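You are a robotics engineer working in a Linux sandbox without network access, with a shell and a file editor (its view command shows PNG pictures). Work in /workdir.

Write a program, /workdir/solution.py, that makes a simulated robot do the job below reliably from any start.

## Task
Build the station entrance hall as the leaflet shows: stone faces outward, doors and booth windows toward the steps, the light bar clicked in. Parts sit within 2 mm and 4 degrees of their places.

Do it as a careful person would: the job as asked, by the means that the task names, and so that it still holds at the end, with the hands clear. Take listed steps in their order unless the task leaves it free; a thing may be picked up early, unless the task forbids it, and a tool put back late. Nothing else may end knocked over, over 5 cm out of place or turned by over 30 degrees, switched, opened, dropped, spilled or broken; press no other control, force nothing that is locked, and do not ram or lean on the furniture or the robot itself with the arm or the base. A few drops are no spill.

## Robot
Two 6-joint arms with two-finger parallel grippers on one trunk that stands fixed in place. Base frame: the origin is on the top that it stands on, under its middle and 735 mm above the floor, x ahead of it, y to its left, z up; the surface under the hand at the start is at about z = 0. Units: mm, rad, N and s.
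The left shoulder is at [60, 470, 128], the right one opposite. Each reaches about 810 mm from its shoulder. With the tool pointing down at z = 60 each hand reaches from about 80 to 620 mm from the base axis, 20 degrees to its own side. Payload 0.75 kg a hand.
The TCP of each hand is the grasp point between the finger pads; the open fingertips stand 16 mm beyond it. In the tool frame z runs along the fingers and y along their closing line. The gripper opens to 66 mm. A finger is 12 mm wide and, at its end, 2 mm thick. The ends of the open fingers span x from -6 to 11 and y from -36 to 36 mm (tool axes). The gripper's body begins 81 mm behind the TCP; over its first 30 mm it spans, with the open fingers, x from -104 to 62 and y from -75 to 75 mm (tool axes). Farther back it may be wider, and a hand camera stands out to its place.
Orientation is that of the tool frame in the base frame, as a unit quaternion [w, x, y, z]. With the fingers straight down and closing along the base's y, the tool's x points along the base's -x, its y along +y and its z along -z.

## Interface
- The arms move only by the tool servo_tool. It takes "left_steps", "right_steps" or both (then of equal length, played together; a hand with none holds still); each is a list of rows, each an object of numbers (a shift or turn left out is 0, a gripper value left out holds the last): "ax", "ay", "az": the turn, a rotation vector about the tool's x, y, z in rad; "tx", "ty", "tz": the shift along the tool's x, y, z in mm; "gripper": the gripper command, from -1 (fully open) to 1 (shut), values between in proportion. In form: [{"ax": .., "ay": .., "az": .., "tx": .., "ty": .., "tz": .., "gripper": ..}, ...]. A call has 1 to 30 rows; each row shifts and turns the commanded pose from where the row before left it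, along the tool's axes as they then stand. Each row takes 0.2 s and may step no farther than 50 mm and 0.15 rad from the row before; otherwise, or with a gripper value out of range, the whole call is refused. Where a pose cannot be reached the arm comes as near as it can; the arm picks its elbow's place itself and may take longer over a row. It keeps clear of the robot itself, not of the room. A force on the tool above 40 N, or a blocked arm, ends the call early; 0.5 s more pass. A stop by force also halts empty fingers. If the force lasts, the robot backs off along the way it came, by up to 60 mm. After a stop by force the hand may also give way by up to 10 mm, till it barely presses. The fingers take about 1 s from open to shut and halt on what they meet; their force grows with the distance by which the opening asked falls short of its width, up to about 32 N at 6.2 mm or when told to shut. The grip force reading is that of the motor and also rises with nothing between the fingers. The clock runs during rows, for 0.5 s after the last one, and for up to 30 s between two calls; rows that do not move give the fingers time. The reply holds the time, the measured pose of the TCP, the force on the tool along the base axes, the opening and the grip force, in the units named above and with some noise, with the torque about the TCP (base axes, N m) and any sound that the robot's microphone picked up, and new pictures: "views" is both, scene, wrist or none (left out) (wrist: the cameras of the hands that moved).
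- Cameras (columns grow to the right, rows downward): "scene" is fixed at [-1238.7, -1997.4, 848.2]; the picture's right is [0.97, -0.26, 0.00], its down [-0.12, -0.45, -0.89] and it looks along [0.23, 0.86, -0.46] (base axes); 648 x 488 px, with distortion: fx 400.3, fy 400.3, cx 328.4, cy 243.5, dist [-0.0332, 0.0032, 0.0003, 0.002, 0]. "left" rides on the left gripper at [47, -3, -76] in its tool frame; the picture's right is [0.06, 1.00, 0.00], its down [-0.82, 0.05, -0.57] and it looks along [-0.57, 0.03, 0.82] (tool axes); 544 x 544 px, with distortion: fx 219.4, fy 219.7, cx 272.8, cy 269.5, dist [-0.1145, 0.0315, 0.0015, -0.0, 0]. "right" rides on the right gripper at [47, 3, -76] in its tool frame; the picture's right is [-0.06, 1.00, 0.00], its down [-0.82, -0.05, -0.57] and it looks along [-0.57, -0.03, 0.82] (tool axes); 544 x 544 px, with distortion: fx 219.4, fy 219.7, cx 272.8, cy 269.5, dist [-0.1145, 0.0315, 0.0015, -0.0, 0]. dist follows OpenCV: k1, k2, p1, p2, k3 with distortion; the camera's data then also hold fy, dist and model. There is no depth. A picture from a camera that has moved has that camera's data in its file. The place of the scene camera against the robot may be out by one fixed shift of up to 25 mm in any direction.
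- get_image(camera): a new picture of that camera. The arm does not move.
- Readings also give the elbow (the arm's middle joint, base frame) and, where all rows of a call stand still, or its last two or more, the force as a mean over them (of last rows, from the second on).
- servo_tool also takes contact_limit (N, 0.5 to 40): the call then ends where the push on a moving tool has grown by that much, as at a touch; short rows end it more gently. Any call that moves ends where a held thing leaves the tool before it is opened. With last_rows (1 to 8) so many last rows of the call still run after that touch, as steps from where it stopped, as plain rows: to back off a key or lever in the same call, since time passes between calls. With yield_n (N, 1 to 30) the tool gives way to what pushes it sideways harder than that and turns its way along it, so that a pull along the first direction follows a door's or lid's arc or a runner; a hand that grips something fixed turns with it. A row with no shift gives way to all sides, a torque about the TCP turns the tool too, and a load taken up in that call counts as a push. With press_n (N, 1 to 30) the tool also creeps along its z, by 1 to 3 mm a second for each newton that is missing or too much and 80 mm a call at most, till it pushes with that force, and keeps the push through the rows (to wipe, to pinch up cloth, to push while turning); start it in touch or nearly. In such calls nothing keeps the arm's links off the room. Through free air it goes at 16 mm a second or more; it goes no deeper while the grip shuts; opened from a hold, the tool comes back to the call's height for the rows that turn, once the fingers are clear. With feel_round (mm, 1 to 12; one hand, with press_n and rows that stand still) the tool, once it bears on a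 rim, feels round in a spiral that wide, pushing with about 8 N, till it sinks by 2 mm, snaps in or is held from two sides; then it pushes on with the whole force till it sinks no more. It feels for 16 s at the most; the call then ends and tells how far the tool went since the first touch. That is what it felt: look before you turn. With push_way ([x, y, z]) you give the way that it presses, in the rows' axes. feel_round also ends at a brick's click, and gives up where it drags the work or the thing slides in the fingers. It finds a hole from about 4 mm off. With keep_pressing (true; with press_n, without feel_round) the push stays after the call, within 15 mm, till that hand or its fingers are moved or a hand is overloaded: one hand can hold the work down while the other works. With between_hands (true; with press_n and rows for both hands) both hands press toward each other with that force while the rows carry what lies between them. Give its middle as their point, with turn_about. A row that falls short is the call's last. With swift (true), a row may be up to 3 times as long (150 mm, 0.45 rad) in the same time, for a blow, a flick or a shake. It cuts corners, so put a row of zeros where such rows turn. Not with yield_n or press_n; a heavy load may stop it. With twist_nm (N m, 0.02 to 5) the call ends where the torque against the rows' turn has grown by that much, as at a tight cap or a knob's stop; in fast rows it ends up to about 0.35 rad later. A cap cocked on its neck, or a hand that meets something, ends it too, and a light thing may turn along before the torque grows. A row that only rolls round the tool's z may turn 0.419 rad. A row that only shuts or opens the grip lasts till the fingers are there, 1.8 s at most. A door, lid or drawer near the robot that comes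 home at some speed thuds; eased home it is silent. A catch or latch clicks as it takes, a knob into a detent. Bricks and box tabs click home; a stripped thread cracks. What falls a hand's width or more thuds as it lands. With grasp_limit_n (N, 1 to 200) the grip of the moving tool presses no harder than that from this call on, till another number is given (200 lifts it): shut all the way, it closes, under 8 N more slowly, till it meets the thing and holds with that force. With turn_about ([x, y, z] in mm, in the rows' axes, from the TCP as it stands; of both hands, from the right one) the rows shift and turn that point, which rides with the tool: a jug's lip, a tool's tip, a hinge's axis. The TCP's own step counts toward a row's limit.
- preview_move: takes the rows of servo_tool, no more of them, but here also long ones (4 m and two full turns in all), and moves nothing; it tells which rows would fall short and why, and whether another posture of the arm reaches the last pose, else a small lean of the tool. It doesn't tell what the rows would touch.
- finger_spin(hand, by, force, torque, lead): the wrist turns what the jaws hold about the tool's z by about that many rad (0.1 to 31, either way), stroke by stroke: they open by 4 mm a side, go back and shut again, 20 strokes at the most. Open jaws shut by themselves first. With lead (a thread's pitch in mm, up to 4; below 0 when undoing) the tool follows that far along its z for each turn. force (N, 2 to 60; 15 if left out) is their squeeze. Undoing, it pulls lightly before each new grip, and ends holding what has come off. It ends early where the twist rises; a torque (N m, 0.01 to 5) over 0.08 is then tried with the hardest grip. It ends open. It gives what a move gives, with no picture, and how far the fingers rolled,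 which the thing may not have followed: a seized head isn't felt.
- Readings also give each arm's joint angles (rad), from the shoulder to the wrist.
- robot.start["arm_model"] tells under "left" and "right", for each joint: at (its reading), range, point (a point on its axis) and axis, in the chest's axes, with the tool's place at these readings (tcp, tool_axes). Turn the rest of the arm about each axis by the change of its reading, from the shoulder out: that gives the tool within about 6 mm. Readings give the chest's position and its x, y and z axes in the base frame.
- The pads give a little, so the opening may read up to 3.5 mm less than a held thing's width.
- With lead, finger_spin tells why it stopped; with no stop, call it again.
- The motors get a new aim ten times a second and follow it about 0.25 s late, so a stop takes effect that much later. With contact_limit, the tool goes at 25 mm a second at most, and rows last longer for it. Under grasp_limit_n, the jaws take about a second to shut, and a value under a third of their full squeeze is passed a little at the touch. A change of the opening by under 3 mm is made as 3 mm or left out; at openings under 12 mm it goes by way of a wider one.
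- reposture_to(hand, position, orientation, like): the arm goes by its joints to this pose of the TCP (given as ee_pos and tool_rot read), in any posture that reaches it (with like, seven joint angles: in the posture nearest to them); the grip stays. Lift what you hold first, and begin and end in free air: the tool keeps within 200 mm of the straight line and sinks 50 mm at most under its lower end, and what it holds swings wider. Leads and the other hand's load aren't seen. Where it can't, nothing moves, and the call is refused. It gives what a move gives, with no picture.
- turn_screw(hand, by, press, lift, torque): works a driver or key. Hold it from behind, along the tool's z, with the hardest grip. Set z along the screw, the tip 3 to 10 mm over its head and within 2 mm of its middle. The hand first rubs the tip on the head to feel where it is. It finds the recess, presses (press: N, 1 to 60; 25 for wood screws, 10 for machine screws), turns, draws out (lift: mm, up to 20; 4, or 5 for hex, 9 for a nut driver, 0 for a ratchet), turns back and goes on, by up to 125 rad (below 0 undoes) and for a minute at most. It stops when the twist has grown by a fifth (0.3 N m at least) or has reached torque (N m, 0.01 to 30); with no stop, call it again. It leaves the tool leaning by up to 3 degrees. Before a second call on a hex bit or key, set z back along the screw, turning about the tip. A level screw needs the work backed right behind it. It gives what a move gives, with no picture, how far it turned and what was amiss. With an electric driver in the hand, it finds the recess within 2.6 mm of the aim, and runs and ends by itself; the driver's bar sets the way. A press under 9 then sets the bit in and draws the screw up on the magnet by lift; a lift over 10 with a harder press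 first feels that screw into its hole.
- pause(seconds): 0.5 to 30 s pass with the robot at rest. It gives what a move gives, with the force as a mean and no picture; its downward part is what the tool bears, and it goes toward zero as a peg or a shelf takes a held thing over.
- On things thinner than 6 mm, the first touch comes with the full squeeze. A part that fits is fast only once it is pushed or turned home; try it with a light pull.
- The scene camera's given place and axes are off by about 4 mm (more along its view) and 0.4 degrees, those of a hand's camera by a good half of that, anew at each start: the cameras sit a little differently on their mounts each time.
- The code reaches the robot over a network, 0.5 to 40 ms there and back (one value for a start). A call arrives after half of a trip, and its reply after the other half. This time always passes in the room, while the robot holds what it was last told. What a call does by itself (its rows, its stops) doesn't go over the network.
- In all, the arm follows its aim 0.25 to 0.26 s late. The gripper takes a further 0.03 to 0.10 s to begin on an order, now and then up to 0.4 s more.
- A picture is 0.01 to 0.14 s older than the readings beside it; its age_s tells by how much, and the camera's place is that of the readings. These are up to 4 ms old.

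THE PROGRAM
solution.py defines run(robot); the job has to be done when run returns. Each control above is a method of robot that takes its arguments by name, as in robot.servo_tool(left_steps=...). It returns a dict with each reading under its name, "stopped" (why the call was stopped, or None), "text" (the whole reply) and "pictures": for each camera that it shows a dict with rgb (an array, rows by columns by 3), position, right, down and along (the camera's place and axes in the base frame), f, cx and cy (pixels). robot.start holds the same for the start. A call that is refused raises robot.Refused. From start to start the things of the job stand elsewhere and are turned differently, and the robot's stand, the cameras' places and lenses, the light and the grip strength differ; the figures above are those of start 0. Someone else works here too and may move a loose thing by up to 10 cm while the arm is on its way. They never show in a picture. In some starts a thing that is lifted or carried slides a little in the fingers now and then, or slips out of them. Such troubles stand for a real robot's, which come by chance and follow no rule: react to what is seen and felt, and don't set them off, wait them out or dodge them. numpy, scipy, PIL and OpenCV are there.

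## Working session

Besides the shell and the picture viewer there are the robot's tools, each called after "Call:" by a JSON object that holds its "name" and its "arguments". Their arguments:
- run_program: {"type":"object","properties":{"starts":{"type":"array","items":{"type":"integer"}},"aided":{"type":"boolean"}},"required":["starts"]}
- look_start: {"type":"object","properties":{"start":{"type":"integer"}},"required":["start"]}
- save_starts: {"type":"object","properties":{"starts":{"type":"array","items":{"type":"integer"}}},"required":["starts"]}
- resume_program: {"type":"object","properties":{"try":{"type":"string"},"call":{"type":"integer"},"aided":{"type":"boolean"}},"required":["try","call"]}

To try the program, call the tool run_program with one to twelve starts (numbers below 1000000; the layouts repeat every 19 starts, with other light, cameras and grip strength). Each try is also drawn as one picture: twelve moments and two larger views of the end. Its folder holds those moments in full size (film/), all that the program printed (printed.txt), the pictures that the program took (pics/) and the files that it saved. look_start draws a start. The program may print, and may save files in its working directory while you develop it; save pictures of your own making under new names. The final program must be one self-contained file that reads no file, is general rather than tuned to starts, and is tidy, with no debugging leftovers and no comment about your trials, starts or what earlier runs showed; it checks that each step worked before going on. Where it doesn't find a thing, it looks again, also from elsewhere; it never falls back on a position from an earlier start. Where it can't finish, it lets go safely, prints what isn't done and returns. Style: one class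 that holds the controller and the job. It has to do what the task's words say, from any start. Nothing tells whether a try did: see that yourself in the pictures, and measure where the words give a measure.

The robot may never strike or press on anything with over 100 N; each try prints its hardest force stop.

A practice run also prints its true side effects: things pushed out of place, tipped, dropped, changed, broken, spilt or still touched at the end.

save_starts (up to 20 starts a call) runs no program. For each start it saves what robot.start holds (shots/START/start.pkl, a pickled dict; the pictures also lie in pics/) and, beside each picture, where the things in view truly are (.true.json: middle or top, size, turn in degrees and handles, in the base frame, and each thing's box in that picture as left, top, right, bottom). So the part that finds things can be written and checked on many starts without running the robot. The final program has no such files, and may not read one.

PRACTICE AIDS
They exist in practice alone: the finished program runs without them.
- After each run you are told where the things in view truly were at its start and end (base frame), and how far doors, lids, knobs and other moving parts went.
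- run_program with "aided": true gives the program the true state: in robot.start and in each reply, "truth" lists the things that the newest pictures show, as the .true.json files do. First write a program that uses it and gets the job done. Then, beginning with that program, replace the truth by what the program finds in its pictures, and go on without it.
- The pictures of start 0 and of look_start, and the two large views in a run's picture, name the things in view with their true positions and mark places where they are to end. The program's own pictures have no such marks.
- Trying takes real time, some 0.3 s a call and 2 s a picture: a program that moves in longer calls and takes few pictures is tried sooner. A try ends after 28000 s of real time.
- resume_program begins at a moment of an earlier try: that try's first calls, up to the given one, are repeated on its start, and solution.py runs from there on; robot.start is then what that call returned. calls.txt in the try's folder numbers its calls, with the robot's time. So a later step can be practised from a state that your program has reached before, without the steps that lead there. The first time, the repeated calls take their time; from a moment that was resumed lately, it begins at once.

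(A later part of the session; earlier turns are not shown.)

```bash
cd /workdir; cat src/e_control.py src/f_plan.py
```

```text
# ---------------------------------------------------------------- controller

# Spreads of an arm's errors: joint zeros, sag per N m, the shoulder's pose, the camera's mount.
ARM_SPREADS = np.r_[[3 * DEG] * 6, [0.3 * DEG] * 6, 3, 3, 4, [0.4 * DEG] * 3, [2.5] * 3, [0.3 * DEG] * 3]
# The first sight of the plate fixes the world's frame, so both shoulders may be off together.
COMMON_ERROR = np.zeros((3, 48))
COMMON_ERROR[0, [12, 36]] = COMMON_ERROR[1, [13, 37]] = 40
COMMON_ERROR[2, [17, 41, 36]] = np.array([1, 1, -2 * SHOULDER['left'][1]]) * 5 * DEG
ERROR_PRIOR = np.diag(np.tile(ARM_SPREADS, 2) ** 2) + COMMON_ERROR.T @ COMMON_ERROR
JOINT_LEVERS = np.array([450, 450, 350, 200, 250, 100])
MARGIN = 18
MODEL_NOISE = np.linalg.inv(tightness(0.25, 0.06))
HOMES = {'right': frame((270, -430, 260), downward(0)),
         'left': frame((250, 400, 260), downward(-40 * DEG, 20 * DEG))}
# Where to look for the plate; bearing, slant and distance of the looks at it; spots and bearings of a survey.
PLATE_LOOKS = ((330, -250), (330, -420), (330, -80), (220, -250))
CALIBRATION_LOOKS = {'right': ((0, 10, 330), (60, 20, 290), (120, 0, 270), (170, -15, 270), (60, -20, 280),
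                               (-30, 20, 280), (-80, 0, 260)),
                     'left': ((-65, 35, 390), (-45, 45, 370), (-85, 50, 360))}
SURVEYS = {'right': ((250, -480, 0), (440, -470, -30), (130, -280, 60), (120, -80, 60), (270, -30, 30), (430, -40, 60)),
           'left': ((130, 110, -60), (280, 130, -90), (440, 130, -30), (380, 40, -90))}


class Trouble(Exception):
    """A step did not work."""


class Builder:
    """Drives the robot and builds the hall."""

    def __init__(self, robot):
        self.robot = robot
        self.random = np.random.default_rng(1)
        self.errors, self.doubt, self.fixes = np.zeros(48), ERROR_PRIOR, []
        self.arms = [Record(name=name, slot=slice(24 * i, 24 * i + 24), aim=None, held=None, hold=None)
                     for i, name in enumerate(HANDS)]
        self.right, self.left = self.arms
        self.read(robot.start)
        for arm in self.arms:
            picture = robot.start['pictures'][arm.name]
            u, _, v = np.linalg.svd(np.c_[picture['right'], picture['down'], picture['along']])
            arm.mount = inverse(chain(arm.name, arm.q)[0]) @ frame(picture['position'], u @ v)
            arm.lens = np.r_[picture['f'], picture['fy'], picture['cx'], picture['cy'], picture['dist'][:4]]
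        self.scenery = [body(form, np.eye(4)) for form in ROOM]
        self.plate, self.keep_out, self.things, self.views, self.mirages = None, [], [], [], {}

    # ---- readings and calibration

    def read(self, reply):
        """Takes in a reply; the joint angles are sharpened by the pose that comes with them."""
        self.reply = reply
        for arm in self.arms:
            q = np.delete(reply[arm.name + '_joint angles'], 2) * JOINT_SIGNS[arm.name]
            turn = Rotation.from_quat(np.roll(reply[arm.name + '_tool_rot'], -1)).as_matrix()
            T, points, axes = chain(arm.name, q)
            J = jacobian(points, axes, T[:3, 3])
            weighted = J.T @ tightness(0.08, 0.05)
            miss = offset(frame(reply[arm.name + '_ee_pos'], turn), T)
            arm.q = q + np.linalg.solve(weighted @ J + np.eye(6) / 0.0004 ** 2, weighted @ miss)
            arm.aim = arm.q if arm.aim is None else arm.aim
            arm.opening = reply[arm.name + '_grip_width']
            arm.force = np.array(reply[arm.name + '_contact_force'])
            if arm.held is not None:
                arm.held.T = self.tool(arm) @ arm.hold

    def shoulder_error(self, arm):
        return nudge(frame(SHOULDER[arm.name]), self.errors[arm.slot][12:18]) @ frame(-SHOULDER[arm.name])

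    def joint_error(self, arm, q):
        return self.errors[arm.slot][:6] + self.errors[arm.slot][6:12] * gravity_torques(arm.name, q)

    def tool(self, arm, q=None):
        """Where the tool truly is at these joint readings."""
        q = arm.q if q is None else q
        return self.shoulder_error(arm) @ chain(arm.name, q + self.joint_error(arm, q))[0]

    def eye(self, arm):
        """The camera's pose in the tool's frame."""
        return nudge(arm.mount, self.errors[arm.slot][18:])

    def readings_for(self, arm, T):
        """The joint readings at which the tool is truly at T, or None out of range."""
        q = joints_of(arm.name, inverse(self.shoulder_error(arm)) @ T)
        if q is None:
            return None
        q = q - self.joint_error(arm, q - self.joint_error(arm, q))
        q[5] = (q[5] + np.pi) % (2 * np.pi) - np.pi
        return q if ((q > JOINT_LOW) & (q < JOINT_HIGH)).all() else None

    def camera(self, arm, q):
        """The camera's pose at these readings and how it depends on the arm's errors."""
        B = self.shoulder_error(arm)
        T, points, axes = chain(arm.name, q + self.joint_error(arm, q))
        T = B @ T
        C = T @ self.eye(arm)
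        J = jacobian(carry(B, points), axes @ B[:3, :3].T, C[:3, 3])
        base = np.eye(6)
        base[:3, 3:] = -skew(C[:3, 3] - SHOULDER[arm.name])
        rates = np.zeros((6, len(self.errors)))
        rates[:, arm.slot] = np.hstack([J, J * gravity_torques(arm.name, q), base, np.kron(np.eye(2), T[:3, :3])])
        return C, rates

    def learn(self, view):
        """Refits the arms' errors, given one more view whose true pose has been found."""
        seen = np.linalg.inv(view.spread) - view.info
        place = nudge(view.T, np.linalg.solve(seen + 1e-4 * np.eye(6), view.info @ offset(view.T, view.prior)))
        self.fixes.append((view.arm, view.q, place, np.linalg.solve(np.eye(6) + seen @ MODEL_NOISE, seen)))
        early = sum(arm is view.arm for arm, *_ in self.fixes) < 6
        for _ in range(3 if early else 1):
            H = np.linalg.inv(ERROR_PRIOR)
            pull = -H @ self.errors
            for arm, q, T, info in self.fixes:
                C, J = self.camera(arm, q)
                miss = offset(T, C)
                weighted = J.T @ info / (1 if early else 1 + miss @ info @ miss / 60)
                H, pull = H + weighted @ J, pull + weighted @ miss
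            self.doubt = np.linalg.inv(H)
            self.errors = self.errors + self.doubt @ pull
        for fixture in self.scenery[:len(ROOM)]:
            fixture.T = self.shoulder_error(self.right)

    def blank(self, arm, q):
        """The view that an arm's camera has at these readings, still without a picture."""
        C, J = self.camera(arm, q)
        screens = [b for each in self.arms for b in self.limbs(each, q if each is arm else each.q, each.opening)]
        return Record(arm=arm, q=q, lens=arm.lens, T=C, prior=C, screens=screens,
                      info=np.linalg.inv(J @ self.doubt @ J.T + 4 * MODEL_NOISE))

    def snap(self, arm):
        view = self.blank(arm, arm.q)
        view.image = self.robot.get_image(camera=arm.name)['pictures'][arm.name]['rgb'].astype(np.float32)
        return view

    # ---- motion

    def rows(self, arm, poses, stretch=1):
        """The steps of the tool that lead its command through these poses."""
        rows, T = [], chain(arm.name, arm.aim)[0]
        for pose in poses:
            way = offset(pose, T)
            n = int(max(np.linalg.norm(way[:3]) / 48, np.linalg.norm(way[3:]) / 0.145) / stretch) + 1
            for _ in range(n):
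                row = np.r_[way[:3] @ T[:3, :3], way[3:] @ T[:3, :3]] / n
                rows.append(dict(zip(('tx', 'ty', 'tz', 'ax', 'ay', 'az'), row.tolist())))
                T = nudge(T, way / n)
        return rows

    def send(self, arm, aims, rest=0, **options):
        """Plays joint aims as rows; returns why the robot stopped early, if it did."""
        rows = self.rows(arm, [chain(arm.name, aim)[0] for aim in aims])
        rows += [{'tz': 0.0}] * rest
        for i in range(0, len(rows), 30):
            self.read(self.robot.servo_tool(**{arm.name + '_steps': rows[i:i + 30]}, **options))
            if 'out of reach' in self.reply['text']:
                arm.aim = arm.q + FRICTION_MIDDLE
                raise Trouble('the arm fell short')
            if self.reply['stopped']:
                break
        arm.aim = aims[-1] if len(aims) else arm.aim
        return self.reply['stopped']

    def follow(self, arm, path, rest=0, touching=False, **options):
        """Leads the joints along a path of readings, each ahead by the lag that friction causes."""
        aims, at, aim, lead = [], arm.q, arm.aim, arm.aim - arm.q
        for q in path:
            moves = np.abs(q - at) > 0.05 * DEG
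            lead = np.where(moves, FRICTION_MIDDLE + np.sign(q - at) * FRICTION_BAND, lead)
            aim, at = np.where(moves, q + lead, aim), np.where(moves, q, at)
            aims.append(aim)
        stopped = self.send(arm, aims, rest, **options)
        if stopped:
            arm.aim = arm.q + FRICTION_MIDDLE
        elif not touching:
            lag = arm.aim - arm.q
            lag = np.where(moves, lag + 0.6 * (lead - lag), lag)
            arm.aim = arm.q + np.clip(lag, FRICTION_MIDDLE - 1.3 * FRICTION_BAND,
                                      FRICTION_MIDDLE + 1.3 * FRICTION_BAND)
        return stopped

    def straight(self, arm, start, goal, step=30):
        """The readings along a straight way of the tool, or None where they leave the range."""
        way = offset(goal, start)
        n = int(max(np.linalg.norm(way[:3]) / step, np.linalg.norm(way[3:]) / (step * 0.004))) + 1
        path = [self.readings_for(arm, nudge(start, way * (i + 1) / n)) for i in range(n)]
        return None if any(q is None for q in path) else path

    def glide(self, arm, goal, step=30, **options):
        path = self.straight(arm, self.tool(arm), goal, step)
        if path is None:
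            raise Trouble('a pose is out of reach')
        return self.follow(arm, path, **options)

    def swing(self, arm, goal, **options):
        q = self.readings_for(arm, goal)
        if q is None:
            raise Trouble('a pose is out of reach')
        n = int(max(np.abs(q - arm.q).max() / 0.13, np.linalg.norm(offset(goal, self.tool(arm))[:3]) / 35)) + 1
        return self.follow(arm, list(np.linspace(arm.q, q, n + 1)[1:]), **options)

    def grip(self, arm, opening, **options):
        order = float(np.clip(1 - opening / 33, -1, 1))
        self.read(self.robot.servo_tool(**{arm.name + '_steps': [{'gripper': order}]}, **options))


    # ---- planning

    def limbs(self, arm, q, opening):
        """The hand and the forearm as bodies, at these readings."""
        B = self.shoulder_error(arm)
        T, points, axes = chain(arm.name, q + self.joint_error(arm, q))
        forearm = frame(points[3], np.c_[np.cross(axes[4], axes[3]), axes[4], axes[3]])
        return hand_bodies(B @ T, opening) + [body(LOWER_ARM, B @ forearm)]

    def obstacles(self, arm, but=None):
        other = self.left if arm is self.right else self.right
        return (self.scenery + self.keep_out + self.limbs(other, other.q, other.opening)
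                + [thing for thing in self.things if thing is not but and thing is not arm.held])

    def room(self, arm, path, opening=None):
        """The clearance of the arm, and of what it holds, at each of these readings."""
        clouds = []
        for q in path:
            bodies = self.limbs(arm, q, arm.opening if opening is None else opening)
            clouds.append(cloud(bodies + ([body(arm.held.shape, bodies[0].T @ arm.hold)] if arm.held else [])))
        return clearance(np.array(clouds), self.obstacles(arm))

    def leg(self, arm, a, b):
        """Readings from one stop to the next, closer together where it is tight; None if it is too tight.

        Between stops that lie over one another the tool goes straight, and only has to keep its clearance.
        """
        if a.end is b.end:
            path = self.straight(arm, self.tool(arm, a.q), self.tool(arm, b.q), 9)
            if path is None:
                return None
            path = np.array([a.q] + path)
        else:
            path = np.linspace(a.q, b.q, int(np.abs(b.q - a.q) @ JOINT_LEVERS / 22) + 2)
        moves = np.abs(np.diff(path, axis=0))
        way = np.r_[0, np.cumsum(moves @ JOINT_LEVERS)] * (a.end is not b.end)
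        need = np.minimum(MARGIN, np.minimum(a.room + 0.15 * way, b.room + 0.15 * (way[-1] - way)) - 1.5)
        if len(path) > 3 and (self.room(arm, path[3::6]) < need[3::6]).any():
            return None
        room = self.room(arm, path)
        if (room < need).any():
            return None
        times = np.maximum(moves @ JOINT_LEVERS / np.clip(3 * room[1:], 20, 75), moves.max(1) / 0.14)
        times = np.r_[0, np.cumsum(times + 1e-6)]
        ticks = np.linspace(0, times[-1], int(times[-1]) + 2)[1:]
        return list(np.array([np.interp(ticks, times, joint) for joint in path.T]).T) + [b.q]

    def routes(self, arm, start, goal):
        """Clear ways between two sets of readings, by way of stops above them; the shortest first."""
        ends, legs = [], {}
        for q in (start, goal):
            T = self.tool(arm, q)
            backs = (0, 70, 150) if nearness(T[:3, 3], SHOULDER[arm.name]) > 270 else (0, -40, -100)
            vias = [self.readings_for(arm, shifted(T, Z * up + inward(arm.name, T) * back))
                    for up, back in product((25, 70, 120, 190), backs)]
            vias = [q] + [via for via in vias if via is not None and np.abs(via - q).max() < 1.5]
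            ends.append([Record(q=via, room=room, end=T) for via, room in zip(vias, self.room(arm, vias))
                         if via is q or room > 8])
        ways = [[ends[0][0], a, b, ends[1][0]] for a, b in product(*ends)]
        for way in sorted(ways, key=lambda w: (np.abs(np.diff([stop.q for stop in w], axis=0)) @ JOINT_LEVERS).sum()):
            pairs = {(id(a), id(b)): (a, b) for a, b in zip(way, way[1:]) if a is not b}
            for key in sorted(pairs, key=lambda key: key not in legs):
                if key not in legs:
                    legs[key] = self.leg(arm, *pairs[key])
                if legs[key] is None:
                    break
            else:
                yield [q for key in pairs for q in legs[key]]

    def allowed(self, arm, path):
        """Whether the robot finds that this path from here keeps clear of its own body."""
        picks = np.unique((np.linspace(0, 1, 28) ** 1.3 * (len(path) - 1)).round().astype(int))
        poses = [chain(arm.name, path[i] + FRICTION_MIDDLE)[0] for i in picks]
        rows = self.rows(arm, [shifted(T, inward(arm.name, T) * min(1.5 * i, 6)) for i, T in enumerate(poses)], 20)
        try:
            return 'every row is in reach' in self.robot.preview_move(**{arm.name + '_steps': rows})['text']
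        except self.robot.Refused:
            return True

    def travel(self, arm, goal, then=()):
        """Takes the arm to these readings by a clear way; False if there is none."""
        for path in islice(self.routes(arm, arm.q, goal), 3):
            if self.allowed(arm, path + list(then)):
                if self.follow(arm, path):
                    raise Trouble('the arm was stopped on its way: ' + self.reply['stopped'])
                return True
        return False

    def viewpoints(self, arm, target, distances, bearing=None, slants=(0, 20, 40)):
        """Readings from which the hand's camera sees the target, with the camera's place."""
        toward = np.arctan2(*(target - SHOULDER[arm.name])[1::-1])
        for distance, slant, turn in product(distances, slants, (0, -40, 40, -80, 80, -130, 130)):
            R = downward((toward if bearing is None else bearing) + turn * DEG, slant * DEG)
            sight = np.array([0, -0.55, 1]) / np.hypot(0.55, 1)
            T = frame(target - R @ carry(self.eye(arm), sight * distance), R)
            q = self.readings_for(arm, T)
            if q is not None:
                yield q, carry(T, self.eye(arm)[:3, 3])
```

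```bash
cd /workdir; cat src/g_find.py src/h_survey.py
```

```text
    # ---- finding things

    def floor(self, points):
        """The height of the table, the mat or the plate under these points."""
        if self.plate is None:
            return np.full(points.shape[:-1], MAT_TOP)
        heights, local = np.zeros(points.shape[:-1]), carry(inverse(self.plate.T), points)[..., :2]
        for s, top in ((MAT_BOARD, MAT_TOP), (PLATE, PLATE_TOP)):
            heights[((local > s.low[:2]) & (local < s.high[:2])).all(-1)] = top
        return heights

    def grounded(self, form, poses):
        """These poses, raised or lowered till the shape touches the floor."""
        probes = form.probes[::len(form.probes) // 150 + 1]
        points = np.vstack([probes, form.corners]) @ poses[:, :3, :3].transpose(0, 2, 1) + poses[:, None, :3, 3]
        poses[:, 2, 3] -= (points[..., 2] - self.floor(points)).min(1)
        return poses

    def search(self, views, form, spots, rest, wrong):
        """The pose on the floor near these spots, and away from the wrong places, that best explains the views.

        The shape is tried lying as in the rotation rest and leaning from there; without rest, upright.
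        """
        rng, size, n = self.random, form.high - form.low, 1200
        poses = spun(np.tile(frame() if rest is None else frame(R=rest), (n, 1, 1)), rng.uniform(0, 7, (n, 1)) * Z, form)
        inner = form.middle + 0.8 * (rng.choice(form.skin.points, n) - form.middle)
        poses[:, :3, 3] = rng.choice(spots, n) - (poses[:, :3, :3] @ inner[..., None])[..., 0]

        def vary(parents, scale):
            m = len(parents)
            turns = rng.normal(size=(m, 3)) * scale * 12 / (size.max() * 0.4 + 25)
            turns[:, :2] *= 0.6 * (rng.random((m, 1)) < 0.4) * (rest is not None)
            turns[:, 2] += (rng.random(m) < 0.15) * rng.integers(1, 4, m) * np.pi / 2
            young = spun(parents, turns, form)
            young[:, :2, 3] += rng.normal(size=(m, 2)) * rng.random((m, 1)) * scale * (6 + size.max() / 10)
            return self.grounded(form, young)

        def rate(poses, thin):
            middles = poses[:, :3, :3] @ form.middle + poses[:, :3, 3]
            return evidence(views, form, poses, thin)[0] - 1e6 * (nearness(middles, wrong) < 20)

        return evolve(self.grounded(form, poses), rate, vary)

    def likely_spots(self, views, form, near, wrong):
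        """Places on the floor, drawn by how well their colours speak for the shape."""
        spots = np.mgrid[-20:560:5.0, -700:400:5.0, 0:1].reshape(3, -1).T
        spots = spots[(nearness(spots, wrong) > 25) & (near is None or nearness(spots, near) < 20 + max(form.high))]
        if not len(spots):
            return spots
        spots[:, 2] = self.floor(spots)
        hope = np.max([promise(views, form, spots + Z * h) for h in {7, max(0.6 * form.high[2], 7)}], 0) ** 3
        return self.random.choice(spots, 500, p=hope / hope.sum()) if hope.any() else spots[:0]

    def find_plate(self, view):
        """Looks for the base plate in a view, and sets up the work board around it."""
        wrong = []
        digest(view, self.scenery + [body(MAT_EVERYWHERE, frame())])
        for _ in range(4):
            spots = self.likely_spots([view], PLATE, None, wrong)
            if not len(spots):
                break
            T = self.search([view], PLATE, spots, None, wrong)
            self.plate = body(PLATE, T)
            self.scenery += [body(form, T) for form in BOARD] + [self.plate]
            if self.align(view) and np.linalg.norm(carry(view.prior @ inverse(view.T), T[:3, 3]) - T[:3, 3]) < 50:
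                self.learn(view)
                return True
            view.T = view.prior
            self.plate, self.scenery = None, self.scenery[:len(ROOM)]
            wrong += list(carry(T, np.mgrid[-75:76:25, -50:51:25, 0:1].reshape(3, -1).T))
        return False

    def align(self, view):
        """Finds where a view was truly taken from, by what is known to be in it; False if it can't."""
        spread = np.linalg.inv(view.info)
        doubt = np.sqrt(np.trace(spread[3:, 3:]) + np.trace(spread[:3, :3]) / 300 ** 2)
        known = [self.plate] + [thing for thing in self.things if thing.done or view.arm is self.left]
        if doubt > 1.2 * DEG:
            def vary(parents, scale):
                slips = self.random.multivariate_normal(np.zeros(6), spread, len(parents))
                return np.array([view.T @ inverse(nudge(view.T, x * scale * 0.4)) for x in slips]) @ parents

            blind = Record(**vars(view))
            digest(blind, self.scenery[:len(ROOM) + 1])
            blind.reach[blind.stuff != HIDDEN] = np.inf
            seeming = evolve(vary(np.tile(self.plate.T, (2500, 1, 1)), 2.5),
                             lambda poses, thin: evidence([blind], PLATE, poses, thin)[0], vary)
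            view.T = self.plate.T @ inverse(seeming) @ view.T
            fit([view], [self.plate], self.scenery + self.things)
            fit([view], known, self.scenery + self.things)
        fit([view], known, self.scenery + self.things)
        return view.share > (0.7 if doubt > 1.2 * DEG else 0.6) and view.count > 100

    def register(self, view):
        """Learns from a view where it shows enough of what is known."""
        if self.align(view):
            self.learn(view)
        else:
            view.T = view.prior

    def refine(self, views, thing, info):
        """Fits a loose thing's pose to views that are taken as true."""
        thing.prior, thing.info = thing.T, info
        fit([Record(**dict(vars(view), info=None)) for view in views], [thing], self.scenery + self.things)
        thing.info = None
        if thing.T[2, 2] > np.cos(3 * DEG):
            level = frame(thing.T[:3, 3], spin(Z * heading(thing.T)))
            thing.T = shifted(level, (thing.T[:3, :3] - level[:3, :3]) @ thing.shape.middle)

    def appraise(self, views, form, T):
        """A part fitted to digested views from this pose, with a merit from 0 to about 1."""
        thing, level = body(form, T, done=False), T[2, 2] > 0.9999
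        self.refine(views, thing, tightness((4, 4, 1), (0.5, 0.5, 6) if level else 6))
        (gain,), (area,) = evidence(views, form, thing.T[None])
        front, doors = marks(views, thing) if 'wall' in form.name else (0, 0)
        if front < -0.25 * level:
            thing.T = thing.T @ upright(0, 0, 0, np.pi)
        plausible = gain > max(0.9 * area, 300) and (doors > 0) == (form is DOOR_WALL)
        thing.merit = plausible * (thing.share + 0.05 * (gain / (area + 1) - 2) + 0.07 * level)
        return thing

    def locate(self, views, form, guess=None, wrong=()):
        """One more part of this shape in the digested views, near the guessed pose if there is one; or None."""
        wrong, near = list(wrong), None if guess is None else carry(guess, form.middle)
        racks = [self.plate.T @ upright(x, y, MAT_TOP - PLATE_TOP) for w, _, x, y in RACKS
                 if abs(2 * form.high[0] - w) < 1 and form.high[2] > 90]
        tries = []
        for T in sorted(racks, key=lambda T: -evidence(views, form, T[None])[0][0])[:2] if guess is None else [guess]:
            tries.append(self.appraise(views, form, T))
            if tries[-1].merit > (0.45 if guess is None else 0.65) and max(form.high) > 50:
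                return tries[-1]
        rests = [spin(v * np.pi / 2) for v in (0 * X, X, 2 * X, Y, -X, -Y)[:{1: 6, 2: 4}.get(form.turns, 3)]]
        for _ in range(3 if near is None else 1):
            spots = self.likely_spots(views, form, near, wrong)
            for rest in ([None] + rests) * bool(len(spots)):
                tries.append(self.appraise(views, form, self.search(views, form, spots, rest, wrong)))
                if tries[-1].merit > 0.8 and near is None:
                    break
            best = max(tries, key=lambda thing: thing.merit, default=None)
            if best is None or best.merit > 0.5:
                return best
            wrong += [carry(thing.T, form.middle) for thing in tries]
        return None

    # ---- looking

    def other(self, arm):
        return self.left if arm is self.right else self.right

    def park(self, arm):
        home = self.readings_for(arm, HOMES[arm.name])
        if np.abs(home - arm.q).max() > 0.1 and not self.travel(arm, home):
            raise Trouble(f'the {arm.name} arm has no clear way back')

    def look(self, arm, target, distances, bearing=None, slants=(0, 20, 40), apart=(), blockers=()):
        """A view of the target from a free place that is apart from others, or None."""
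        self.park(self.other(arm))
        for q, place in self.viewpoints(arm, target, distances, bearing, slants):
            sightline = (target - place) / np.linalg.norm(target - place)
            hidden = cast(blockers, place, sightline[None])[0][0] < sightline @ (target - place)
            if not hidden and nearness(place, apart) > 90 and self.room(arm, [q])[0] > 12 and self.travel(arm, q):
                view = self.snap(arm)
                if self.plate is not None:
                    self.register(view)
                return view
        return None

    def calibrate(self, arm, need):
        """Looks at the plate from several sides, till the arm's errors are known."""
        looks = CALIBRATION_LOOKS[arm.name]
        for tries, (bearing, slant, distance) in enumerate(looks * 2):
            if tries >= len(looks) and sum(fix[0] is arm for fix in self.fixes) >= need:
                break
            distance += 35 * (tries >= len(looks))
            view = self.look(arm, self.plate.T[:3, 3], distance + np.array([0, 40, 90]), bearing * DEG, (slant, slant + 15))
            self.views += [view] * (view is not None)
        if sum(fix[0] is arm for fix in self.fixes) < need:
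            raise Trouble(f'the {arm.name} camera cannot be set against the plate')

    def set_up(self):
        """Finds the plate, calibrates both arms on it, and finds the parts."""
        self.keep_out = [body(UNSEEN, frame())]
        self.park(self.left)
        for x, y in PLATE_LOOKS:
            view = self.look(self.right, np.array([x, y, 0]), (380, 340), 0)
            if view is not None and self.find_plate(view):
                break
        else:
            raise Trouble('the base plate is not in sight')
        self.calibrate(self.right, 6)
        self.survey(self.right, 0)
        self.calibrate(self.left, 3)
        if self.missing():
            self.survey(self.left, 0)
        self.keep_out = []

    def missing(self):
        """The shapes of the parts that are not accounted for, the largest first."""
        forms = [s.form for s in STEPS]
        for thing in self.things:
            del forms[[form is thing.shape for form in forms].index(True)]
        return sorted(forms, key=lambda form: -form.skin.areas.sum())

    def survey(self, arm, turn):
        """Looks over an arm's side of the table, and takes in the missing parts that show."""
        for x, y, bearing in SURVEYS[arm.name]:
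            view = self.look(arm, np.array([x, y, 0]), (280, 320, 370), (bearing + turn) * DEG)
            self.views += [view] * (view is not None)
        self.take_in(self.views)

    def take_in(self, views):
        for view in views:
            digest(view, self.scenery + self.things)
        for form in self.missing():
            thing = self.locate(views, form, None, self.mirages.get(form.name, []))
            if thing is not None:
                self.things.append(thing)
                for view in views:
                    paint(view, [thing])

    def forget(self, thing):
        self.things = [other for other in self.things if other is not thing]

    def inspect(self, thing):
        """Looks at a loose part from close by; returns it as it is found now, or None."""
        form, views = thing.shape, []
        middle = carry(thing.T, form.middle)
        distances = np.array([130, 170, 220]) + 0.6 * max(form.high)
        arms = sorted(self.arms, key=lambda arm: nearness(middle, SHOULDER[arm.name]) - 120 * (arm is self.right))
        for arm, slants in ((arms[0], (10, 30, -15)), (arms[0], (-15, 10, 30, 50)), (arms[1], (30, 10, 50))):
            if len(views) < 2:
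                view = self.look(arm, middle, distances, None, slants, [v.T[:3, 3] for v in views],
                                 [other for other in self.things if other is not thing])
                views += [view] * (view is not None)
        self.forget(thing)
        for view in views:
            digest(view, self.scenery + self.things)
        found = self.locate(views, form, thing.T) if views else None
        if found is None and views:
            found = self.locate(views, form)
        if found is None:
            self.mirages[form.name] = [middle] + self.mirages.get(form.name, [])[:1]
        else:
            self.things.append(found)
        return found

    def loose(self, form):
        """A loose part of this shape, just seen from close by; the table is searched for it if need be."""
        searches = [(arm, turn) for turn in (0, 50, -50) for arm in self.arms]
        while True:
            for _ in range(3):
                things = [thing for thing in self.things if thing.shape is form and not thing.done]
                if things:
                    thing = self.inspect(min(things, key=lambda t: nearness(t.T[:3, 3], SHOULDER['right'])))
                    if thing is not None:
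                        return thing
            if not searches:
                raise Trouble(f'the {form.name} is not in sight')
            arm, turn = searches.pop(0)
            self.views = self.views[-8:] * (len(searches) < 5)
            self.survey(arm, turn)
```

```bash
cd /workdir; cat src/i_handle.py src/j_job.py; cat dev/harness.py dev/sub.py tmp/off.py
```

```text
    # ---- choosing a grip

    def way_in(self, arm, T, grip):
        """The readings from above down to a grip on a part at T, or None."""
        G = T @ inverse(grip.hold)
        if G[2, 2] > -0.45 or abs(G[2, 1]) > 0.5:
            return None
        up = Z - G[2, 1] * G[:3, 1]
        path = [self.readings_for(arm, shifted(G, up * height)) for height in (0, 13, 26, HOVER)]
        return None if any(q is None for q in path) else path[::-1]

    def access(self, arm, thing, T, grip):
        """What it costs to have the hand at a grip on the thing at T; infinite where it can't be."""
        path = self.way_in(arm, T, grip)
        if path is None:
            return np.inf
        limbs = [self.limbs(arm, q, grip.opening) for q in path]
        fingers, rest = (np.array([cloud(bodies[k]) for bodies in limbs]) for k in (slice(1, 3), slice(0, 4, 3)))
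        obstacles = self.obstacles(arm, thing)
        low = [b for b in obstacles if carry(b.T, b.shape.box)[:, 2].max() < PLATE_TOP + 3 and not hasattr(b, 'done')]
        if clearance(fingers[-1:], low)[0] < 0.8:
            return np.inf
        beside = clearance(fingers, [b for b in obstacles if all(b is not floor for floor in low)]).min()
        above = clearance(rest, obstacles).min() if beside > 2 else 0
        return 6 / beside + 20 / above + 4 * max(0.7 - path[0][2], 0) if above > 5 else np.inf

    def spare_places(self, thing, rest):
        """Poses with the rotation rest, turned about z, in which a thing would stand free on the floor."""
        form = thing.shape
        spots = np.mgrid[130:461:22.0, -560:101:22.0, 0:1].reshape(3, -1).T
        spots[:, 2] = self.floor(spots)
        obstacles = [b for b in self.scenery + self.things
                     if b is not thing and b.shape is not ROOM[0] and b.shape is not MAT_BOARD]
        poses = np.array([shifted(frame(spot, R), -R @ form.middle)
                          for R in (spin(Z * yaw) @ rest for yaw in np.arange(0, 360, 30) * DEG) for spot in spots])
        poses = self.grounded(form, poses)
        outlines = (form.middle + (form.probes[::len(form.probes) // 60 + 1] - form.middle))
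        clouds = outlines @ poses[:, :3, :3].transpose(0, 2, 1) + poses[:, None, :3, 3]
        floors = np.concatenate([self.floor(clouds + 8 * v) for v in (X, -X, Y, -Y)], 1)
        room = clearance(clouds, obstacles, 45.0) * (np.ptp(floors, axis=1) == 0)
        order = np.argsort(nearness(poses[:, :3, 3], (220, -230, 0)) / 8 - room + self.random.uniform(0, 12, len(room)))
        return poses[order[room[order] > 14]]

    def plans(self, thing, goals):
        """Ways to bring a thing to one of the goals, or else nearer: arm, grip, pose, and whether it is a goal."""
        grips, ends, starts = grips_of(thing.shape), {}, {}

        def end(grip):
            if id(grip) not in ends:
                ends[id(grip)] = min(((self.access(self.right, thing, T, grip), T) for T in goals), key=lambda e: e[0])
            return ends[id(grip)]

        def start(arm, grip):
            if (arm.name, id(grip)) not in starts:
                starts[arm.name, id(grip)] = self.access(arm, thing, thing.T, grip)
            return starts[arm.name, id(grip)]

        def best(costed, count):
            found = islice(((cost + grip.cost, grip) for cost, grip in costed if cost < np.inf), count)
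            return [grip for _, grip in sorted(found, key=lambda pair: pair[0])]

        fine = [grip for grip in grips if grip.cost < 4]
        for grip in best(((start(self.right, g) + end(g)[0], g) for g in fine if start(self.right, g) < np.inf), 16):
            yield self.right, grip, end(grip)[1], True
        finals = best(((end(g)[0], g) for g in fine), 24)
        for rest in (0 * X, X, Y, -X, -Y):
            places = self.spare_places(thing, spin(rest * np.pi / 2))[:150]
            for arm in self.arms:
                self.park(self.other(arm))
                for grip in best(((start(arm, g), g) for g in grips if (spin(rest * np.pi / 2) @ g.hold[2, :3])[2] < -0.45), 10):
                    for T in places:
                        if self.access(arm, thing, T, grip) < np.inf and (
                                rest.any() or any(self.access(self.right, thing, T, g) < np.inf for g in finals)):
                            yield arm, grip, T, False
                            break

    # ---- handling

    def bring(self, arm, T, step=10, **options):
        """Takes the held part straight to T."""
        stopped = self.glide(arm, T @ inverse(arm.hold), step, **options)
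        if arm.opening < 0.55 * arm.width:
            raise Trouble(f'the {arm.held.shape.name} has left the fingers')
        return stopped

    def take(self, arm, thing, grip):
        """Picks a thing up; False if the hand finds no way to it."""
        path = self.way_in(arm, thing.T, grip)
        self.park(self.other(arm))
        self.grip(arm, grip.opening)
        if not self.travel(arm, path[0], path[1:]):
            return False
        for height in (13, 0):
            view, level = self.snap(arm), thing.T[2, 2] > 0.9999
            self.refine([view], thing, tightness((2.5, 2.5, 1), (0.4, 0.4, 2.5) if level else 2.5) * (1 if height else 4))
            if thing.share < 0.35:
                raise Trouble(f'the {thing.shape.name} is no longer where it was')
            G = thing.T @ inverse(grip.hold)
            self.glide(arm, shifted(G, (Z - G[2, 1] * G[:3, 1]) * height), 10, rest=1)
        if np.linalg.norm(offset(self.tool(arm), G)[:3]) > 1.3:
            self.glide(arm, G, rest=1, touching=True)
        hold = inverse(self.tool(arm)) @ thing.T
        self.grip(arm, 0)
        if not -6 < arm.opening - grip.width < 2.5 or arm.opening < 2:
            raise Trouble(f'the fingers did not get hold of the {thing.shape.name}')
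        square = spin(np.cross(hold[:3, :3] @ grip.axis, Y)) @ hold[:3, :3]
        arm.pinch = carry(hold, grip.point) * (1, 0, 1)
        arm.held, arm.hold, arm.width, arm.gap = thing, frame(arm.pinch - square @ grip.point, square), arm.opening, grip.opening
        arm.seen = inverse(self.eye(arm)) @ arm.hold
        self.bring(arm, shifted(self.tool(arm) @ arm.hold, Z * 25))
        return True

    def sights(self, arms, base, learn=True):
        """Views of these arms, set against the plate and the placed parts; the base may lie a little off."""
        views = [self.snap(arm) for arm in arms]
        anchors = [self.plate] + [thing for thing in self.things if thing.done]
        base.info = None if base is self.plate else tightness(0.6, 0.3)
        fit(views, anchors, self.scenery + self.things)
        base.info = None
        for view in views:
            if learn and view.count > 200 and view.share > 0.55:
                self.learn(view)
            view.prior, view.info = view.T, np.linalg.inv(view.spread + 0.2 * MODEL_NOISE)
        return views

    def gauge(self, thing, views, close, wide):
        """Measures a thing: close to where it should be, or else within the wide spread; returns the views."""
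        form, others = thing.shape, self.scenery + [other for other in self.things if other is not thing]

        def attempt(T, info):
            trial = body(form, T, info, views=[Record(**vars(view)) for view in views])
            trial.lines = fit(trial.views, [trial], others)
            return trial

        def vary(parents, scale):
            return jittered(parents, np.linalg.inv(wide) * (0.4 * scale) ** 2, self.random)

        tries = [attempt(thing.T, close), attempt(thing.T, wide)]
        for view in views:
            digest(view, others)
        tries.append(attempt(evolve(vary(np.tile(thing.T, (800, 1, 1)), 3.5),
                                    lambda poses, thin: evidence(views, form, poses, thin)[0], vary, 8), close))
        gains, areas = evidence(views, form, np.array([trial.T for trial in tries]))
        self.trials = tries, gains / (areas.mean() + 1)
        best = tries[np.argmax([trial.share for trial in tries] + 0.12 * gains / (areas.mean() + 1) + (0.06, 0, 0))]
        thing.T, thing.share = best.T, best.share
        return best.views

    def gauge_held(self, arm, arms, base, touching=False):
        """Measures how a part lies in the fingers, where it can slide and pivot between the pads."""
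        thing, views = arm.held, self.sights(arms, base, not touching)
        thing.T, tool = views[0].T @ arm.seen, self.tool(arm)
        about = np.eye(6)
        about[:3, 3:] = -skew(carry(tool, arm.pinch) - thing.T[:3, 3])
        about = np.kron(np.eye(2), tool[:3, :3].T) @ about
        views = self.gauge(thing, views, about.T @ tightness((1, 0.8, 1), (0.7, 1.5, 1)) @ about,
                           about.T @ tightness((4, 1, 4), (1.2, 7, 1.5)) @ about)
        if thing.share < 0.4:
            raise Trouble(f'the {thing.shape.name} cannot be made out in the hand')
        arm.hold, arm.seen = inverse(self.tool(arm)) @ thing.T, inverse(views[0].T) @ thing.T

    def watch(self, thing):
        """Brings the left camera to where it sees the thing best; returns the arms that see it."""
        target, spots = carry(thing.T, thing.shape.middle * (1, 1, 0.5)), []
        for q, place in self.viewpoints(self.left, target, (270, 320, 380, 450), None, (35, 50, 65)):
            if self.room(self.left, [q])[0] > 25:
                view = self.blank(self.left, q)
                line = outline(view, thing, self.scenery + self.things)
                spots.append(((1 / line.depth).sum(), q))
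        for score, q in sorted(spots, key=lambda spot: -spot[0])[:4]:
            if score > 0 and self.travel(self.left, q):
                return self.arms
        return [self.right]

    def carry_to(self, arm, T):
        q = self.readings_for(arm, T @ inverse(arm.hold))
        if q is None or not self.travel(arm, q):
            raise Trouble(f'there is no clear way for the {arm.held.shape.name}')

    def release(self, arm):
        """Eases the arm, opens the fingers and draws them off upward."""
        self.send(arm, [arm.q + FRICTION_MIDDLE])
        self.grip(arm, arm.gap)
        arm.held = None
        self.glide(arm, shifted(self.tool(arm), Z * 30), 8)

    def set_down(self, arm, T):
        self.carry_to(arm, shifted(T, Z * 20))
        self.gauge_held(arm, [arm], self.plate)
        self.bring(arm, shifted(T, Z * 5), rest=1)
        self.bring(arm, shifted(T, -Z * 2), 3, rest=1, touching=True)
        arm.held.T = self.grounded(arm.held.shape, arm.held.T[None])[0]
        self.release(arm)

    def seat(self, step, base, turn):
        """Sets the part in the right hand into its place on the base, and lets it go."""
        arm, thing = self.right, self.right.held

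        def goal(height):
            return shifted(base.T @ turn, Z * height)

        entries = [shifted(goal(step.depth + 12), base.T[:3, 1] * aside) for aside in (0, -9, 9)]
        room = clearance(np.array([carry(T, thing.shape.probes) for T in entries]), self.obstacles(arm), 9.0)
        self.carry_to(arm, entries[room.argmax()])
        arms = self.watch(thing)
        self.gauge_held(arm, arms, base)
        self.bring(arm, shifted(entries[room.argmax()], -Z * 6))
        for _ in range(5):
            self.bring(arm, goal(step.depth + 4), rest=1)
            self.gauge_held(arm, arms, base)
            for _ in range(6):
                self.bring(arm, shifted(goal(step.depth - 1.5), 0.6 * inward(arm.name, thing.T)), rest=1, touching=True)
                aside, above, _ = misfit(step.form, thing.T, goal(0))
                if aside < 1.2 or above < step.depth - 1.2:
                    self.bring(arm, goal(-2), 3, rest=1, touching=True)
                    break
                self.bring(arm, goal(step.depth + 3))
            self.gauge_held(arm, arms, base, True)
            aside, above, tilt = misfit(step.form, thing.T, goal(0))
            if aside < 1.5 and above < 2 and tilt < 3:
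                self.release(arm)
                thing.T = goal(0)
                self.gauge(thing, self.sights(arms, base), tightness(0.7, 0.7), tightness(3, 4))
                aside, above, tilt = misfit(step.form, thing.T, goal(0))
                if thing.share < 0.4 or aside > 1.8 or above > 1.8 or tilt > 3:
                    raise Trouble(f'the {step.form.name} has not stayed in its place')
                thing.T = thing.prior = goal(0)
                thing.done = True
                return
            self.bring(arm, shifted(thing.T, Z * max(step.depth + 3 - above, 3)))
        raise Trouble(f'the {step.form.name} does not go into its place')

    # ---- the job

    def recover(self):
        """After a trouble: puts down what is still held, and takes both hands out of the way."""
        for arm in self.arms:
            if arm.held is not None and arm.opening < 0.55 * arm.width:
                self.forget(arm.held)
                arm.held = None
            if arm.held is None and arm.opening < 40:
                self.grip(arm, arm.opening + 2 * FINGER_GAP + 3)
            if self.room(arm, [arm.q])[0] < 10:
                T = self.tool(arm)
                aside = inward(arm.name, T) * -8 * (nearness(T[:3, 3], SHOULDER[arm.name]) < 230)
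                self.glide(arm, shifted(T, Z * 25 + aside), 8)
        for arm in self.arms:
            if arm.held is not None:
                self.park(self.other(arm))
                grip = Record(hold=arm.hold, opening=arm.gap)
                places = (T for rest in (0 * X, X, Y, -X, -Y) for T in self.spare_places(arm.held, spin(rest * np.pi / 2))[:150]
                          if self.access(arm, arm.held, T, grip) < np.inf)
                for T in islice(places, 1):
                    self.set_down(arm, T)

    def install(self, step):
        """Carries out one step of the leaflet, by way of spare places where a part needs another grip."""
        base = next(thing for thing in [self.plate] + self.things if thing.shape is step.base)
        for _ in range(8):
            try:
                self.recover()
                self.park(self.left)
                thing = self.loose(step.form)
                self.park(self.left)
                for arm, grip, T, final in islice(self.plans(thing, turns_of(step.form, base.T @ step.place)), 40):
                    if self.take(arm, thing, grip):
                        break
                else:
                    raise Trouble(f'no grip is found for the {step.form.name}')
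                if final:
                    self.seat(step, base, inverse(base.T) @ T)
                    return True
                self.set_down(arm, T)
            except Trouble as trouble:
                print(f'Trying again: {trouble}.')
        return False

    def build(self):
        self.set_up()
        for step in STEPS:
            if not self.install(step):
                print('not done', step.form.name)
                break
        for arm in self.arms[::-1]:
            self.park(arm)


def run(robot):
    Builder(robot).build()
"""logging, overlays, truth comparison and checkpoints around src/*"""
import glob,pickle,sys,time,os,io,traceback,resource
os.environ.setdefault('OMP_NUM_THREADS','1'); os.environ.setdefault('OPENBLAS_NUM_THREADS','1')
SRC=os.environ.get('SRC','/workdir/src')
_code=''.join(open(f).read() for f in sorted(glob.glob(SRC+'/[a-y]_*.py')))
_name='/workdir/tmp/all.py'
if os.path.basename(os.getcwd()).count('_start'):
    _name=os.path.abspath('all.py')
open(_name,'w').write(_code)
exec(compile(_code,_name,'exec'))
cv2.setNumThreads(1)
np.set_printoptions(precision=2,suppress=True,linewidth=170)
def d6(x): return np.r_[x[:3],np.degrees(x[3:])].round(2)
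def s6(x): return '[%.1f %.1f %.1f | %.1f %.1f %.1f]'%tuple(d6(x))
def overlay(view,lines,s=3,pad=25,box=None):
    L=[l for l in lines if l.view is view or l.view.image is view.image]
    U=[project(view.lens,carry(inverse(l.view.T)@l.thing.T,l.points)) for l in L]
    if box is None:
        A=np.vstack(U) if U else np.array([[0,0],[544,544]]); box=np.clip(np.r_[A.min(0)-pad,A.max(0)+pad],0,544)
    x0,y0,x1,y1=[int(v) for v in box]
    if x1-x0<8 or y1-y0<8: x0,y0,x1,y1,s=0,0,544,544,1
    s=max(1,min(s,800//max(x1-x0,y1-y0)))
    im=cv2.resize(np.ascontiguousarray(view.image[y0:y1,x0:x1,::-1]).astype(np.uint8),None,fx=s,fy=s,interpolation=cv2.INTER_CUBIC)
    for l,u in zip(L,U):
        for p,w in zip(((u-[x0,y0]+.5)*s-.5).round().astype(int),l.weight):
            cv2.circle(im,(int(p[0]),int(p[1])),1 if s>2 else 0,(0,255,0) if w>.4 else (0,0,255),-1)
    return np.ascontiguousarray(im[::-1,::-1])
NAMES={'bench':'double bench','booth':'ticket booth','side wall':'short side wall','roof':'gabled roof','turret':'clock turret'}
def _shapes():
    out={}
    for k,v in list(globals().items()):
        if k.isupper():
            if isinstance(v,Record) and hasattr(v,'planes'): out[k]=v
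            elif isinstance(v,list):
                for i,w in enumerate(v):
                    if isinstance(w,Record): out['%s.%d'%(k,i)]=w
    return out
SHAPES=_shapes(); IDS={}
for k,v in SHAPES.items(): IDS.setdefault(id(v),k)
class Pk(pickle.Pickler):
    def persistent_id(s,o): return IDS.get(id(o)) if isinstance(o,Record) else None
class Upk(pickle.Unpickler):
    def persistent_load(s,k): return SHAPES[k]
def save(o,f):
    with open(f,'wb') as h: Pk(h).dump(o)
def restore(f): return Upk(open(f,'rb')).load()
def note(r): return ' / '.join(x for x in r['text'].split('\n') if not x.startswith(('left_','right_','clock','chest','truth','right joints','left joints','left:','right:')))[:300]
LIMITS=dict(wall=600,troubles=3)
class Proxy:
    def __init__(s,robot,n=0): s.robot=robot; s.n=n; s.start=robot.start; s.Refused=robot.Refused; s.t0=time.time(); s.log=[]; s.clock=robot.start.get('clock',0); s.last=[]
    def __getattr__(s,k):
        f=getattr(s.robot,k)
        def call(**kw):
            s.n+=1
            if time.time()-s.t0>LIMITS['wall']: raise KeyboardInterrupt('wall limit')
            try: r=f(**kw)
            except s.robot.Refused as e: print('  REFUSED',k,str(e)[:200]); raise
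            s.clock=r.get('clock',s.clock)
            if r.get('truth'): s.last=r['truth']
            s.log.append((s.n,k,{a:(b if not a.endswith('steps') else len(b)) for a,b in kw.items()},{a:b for a,b in r.items() if a!='pictures'}))
            if k=='servo_tool':
                t=note(r)
                if r['stopped'] or 'heard' in t or 'sound' in t or 'out of reach' in t: print('   #%d STOP/NOTE'%s.n,r['stopped'],'|',t)
            return r
        return call
_fit=fit; LAST=[]
def fit(views,things,others):
    lines=_fit(views,things,others); LAST[:]=[views,things,lines]; return lines
class Dev(Builder):
    verbose=1
    def __init__(s,robot,resume=None):
        os.makedirs('o',exist_ok=True); s.t0=time.time(); s.verbose=1
        if resume:
            s.robot=Proxy(robot,resume[1]); s.reply=robot.start; vars(s).update(restore('/workdir/runs/%s/ck_%d.pkl'%resume))
        else: super().__init__(Proxy(robot))
    def say(s,*a): print('#%d %.0fs c%.0f'%(s.robot.n,s.robot.clock,time.process_time()),*a)
    def checkpoint(s):
        st={k:v for k,v in vars(s).items() if k not in('robot','reply','views','t0','verbose')}; st['views']=[]
        save(st,'ck_%d.pkl'%s.robot.n)
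    def true_plate(s):
        n=int(os.getcwd().split('start')[-1])%19
        return upright(352,-200-100*(n in(13,14,15)),21,-90*DEG)
    def versus(s,thing):
        T=s.true_plate()@inverse(s.plate.T)@thing.T; form=thing.shape; c=carry(T,form.middle)
        C=[t for t in s.robot.last if t['name']==NAMES.get(form.name,form.name)]; tilt=np.degrees(np.arccos(np.clip(T[2,2],-1,1)))
        at='at (%.1f %.1f %.1f) yaw %.1f tilt %.1f'%(*c,heading(T)/DEG,tilt)
        if not C: return at
        t=min(C,key=lambda t:np.linalg.norm(t['centre']-c)); m=360/form.turns if form is not DOME else 1e-3; dy=(heading(T)/DEG-t['yaw']+m/2)%m-m/2
        bad=np.linalg.norm(c-t['centre'])>4 or (abs(dy)>6 and t['tilt']<40) or abs(tilt-t['tilt'])>8
        return at+' truth %s %.0f %d'%(np.array(t['centre']),t['yaw'],t['tilt'])+' BAD'*bool(bad)
    def pics(s,tag,thing):
        views,things,lines=LAST
        for v in views:
            u=project(v.lens,carry(inverse(v.T)@thing.T,thing.shape.box)); b=np.clip(np.r_[u.min(0)-40,u.max(0)+40],0,544)
            cv2.imwrite('o/%04d_%s_%s.jpg'%(s.robot.n,tag,v.arm.name[0]),overlay(v,lines,3,box=b),[1,90])
    def set_up(s):
        super().set_up(); s.say('set up; missing',[f.name for f in s.missing()])
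        for t in s.things: print('    %-13s merit %.2f share %.2f'%(t.shape.name,t.merit,t.share),s.versus(t))
        sd=np.sqrt(np.diag(s.doubt))
        for a in s.arms: print('   ',a.name,'joints',np.degrees(s.errors[a.slot][:6]),'base',s6(s.errors[a.slot][12:18]),'eye',s6(s.errors[a.slot][18:]),'sd',s6(sd[a.slot][18:]))
    def register(s,v):
        n=len(s.fixes); super().register(v)
        if s.verbose>2: s.say('register',v.arm.name,len(s.fixes)>n,'share %.2f n %d'%(v.share,v.count),s6(offset(v.T,v.prior)))
    def install(s,step):
        s.tries=0; s.checkpoint(); s.say('=== step',[t is step for t in STEPS].index(True),step.form.name); ok=super().install(step); return ok
    def recover(s):
        s.tries=getattr(s,'tries',0)+1
        if s.tries>LIMITS['troubles']: raise KeyboardInterrupt('too many troubles')
        super().recover()
    def inspect(s,thing):
        f=super().inspect(thing); s.say('inspect',thing.shape.name,'NONE' if f is None else 'merit %.2f share %.2f '%(f.merit,f.share)+s.versus(f)); return f
    def refine(s,views,thing,info):
        T=thing.T; super().refine(views,thing,info)
        if getattr(s,'taking',0): s.say('  refine share %.2f n %d'%(thing.share,thing.count),s6(offset(thing.T,T))); s.pics('take',thing)
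    def take(s,arm,thing,grip):
        G=thing.T@inverse(grip.hold); s.say('take',arm.name,thing.shape.name,'point',grip.point,'axis',grip.axis,'cost %.1f'%grip.cost,'tool z',G[:3,2],'x',G[:3,0]); s.taking=1
        try: ok=super().take(arm,thing,grip)
        finally: s.taking=0
        s.say('  taken' if ok else '  no way','opening %.1f'%arm.opening, s6(offset(arm.hold,grip.hold)) if ok else ''); return ok
    def sights(s,arms,base,learn=True):
        P=[s.blank(a,a.q).T for a in arms]; V=super().sights(arms,base,learn); s.cams=' '.join('%.1f/%.2f'%(np.linalg.norm(v.T[:3,3]-p[:3,3]),v.share) for v,p in zip(V,P)); return V
    def gauge(s,thing,views,close,wide):
        T=thing.T; V=super().gauge(thing,views,close,wide); tries,q=s.trials; del s.trials; best=[t for t in tries if t.views is V][0]
        s.say('  gauge n %d'%best.count,' '.join('%s%.2f/%.1f(%.1f)'%('*'*(t is best),t.share,g,np.abs(carry(t.T,thing.shape.box)-carry(T,thing.shape.box)).max()) for t,g in zip(tries,q)),'change',s6(offset(thing.T,T)),'cams',s.cams)
        print('          ',s.versus(thing),*(['goal',s6(offset(thing.T,s.goal))] if getattr(s,'goal',None) is not None else []))
        LAST[:]=[V,[best],best.lines]; s.pics('gauge',thing); return V
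    def seat(s,step,base,turn):
        s.goal=base.T@turn; s.checkpoint()
        try: return super().seat(step,base,turn)
        finally: s.goal=None
    def bring(s,arm,T,step=10,**o):
        r=super().bring(arm,T,step,**o)
        if getattr(s,'goal',None) is not None: s.say('  bring to %.1f ->'%(T[2,3]-s.goal[2,3]),s6(offset(arm.held.T,s.goal)),'F',arm.force)
        return r
    def set_down(s,arm,T):
        s.say('set down at',T[:3,3].round(),'up',T[2,:3].round(1)); return super().set_down(arm,T)
def main(robot,job,cls=None,resume=None):
    out=sys.stdout; sys.stdout=open('log.txt','w',buffering=1); b=None
    try:
        b=(cls or Dev)(robot,resume); job(b)
    except BaseException: traceback.print_exc(file=sys.stdout); print(traceback.format_exc().strip().split('\n')[-1][:150],file=out)
    finally:
        if b is not None:
            b.say('END wall %.0f rss %d MB'%(time.time()-b.t0,resource.getrusage(0).ru_maxrss/1024)); pickle.dump(b.robot.log,open('calls.pkl','wb'))
        sys.stdout=out
def sub(path, old, new, count=1):
    path='/workdir/'+path; s=open(path).read()
    assert old in s, (path, old)
    open(path,'w').write(s.replace(old,new,count))
import sys; sys.path[:0]=['dev','tmp']
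from harness import *
def state(run,call):
    b=Builder.__new__(Builder); vars(b).update(restore('runs/%s/ck_%d.pkl'%(run,call))); return b
def who(b,arm,q,op=None):
    bodies=b.limbs(arm,q,arm.opening if op is None else op); bodies+=[body(arm.held.shape,bodies[0].T@arm.hold)] if arm.held else []
    return sorted((round(float(clearance(cloud([x])[None],[o])[0]),1),i,IDS.get(id(o.shape))) for i,x in enumerate(bodies) for o in b.obstacles(arm))[:3]
```

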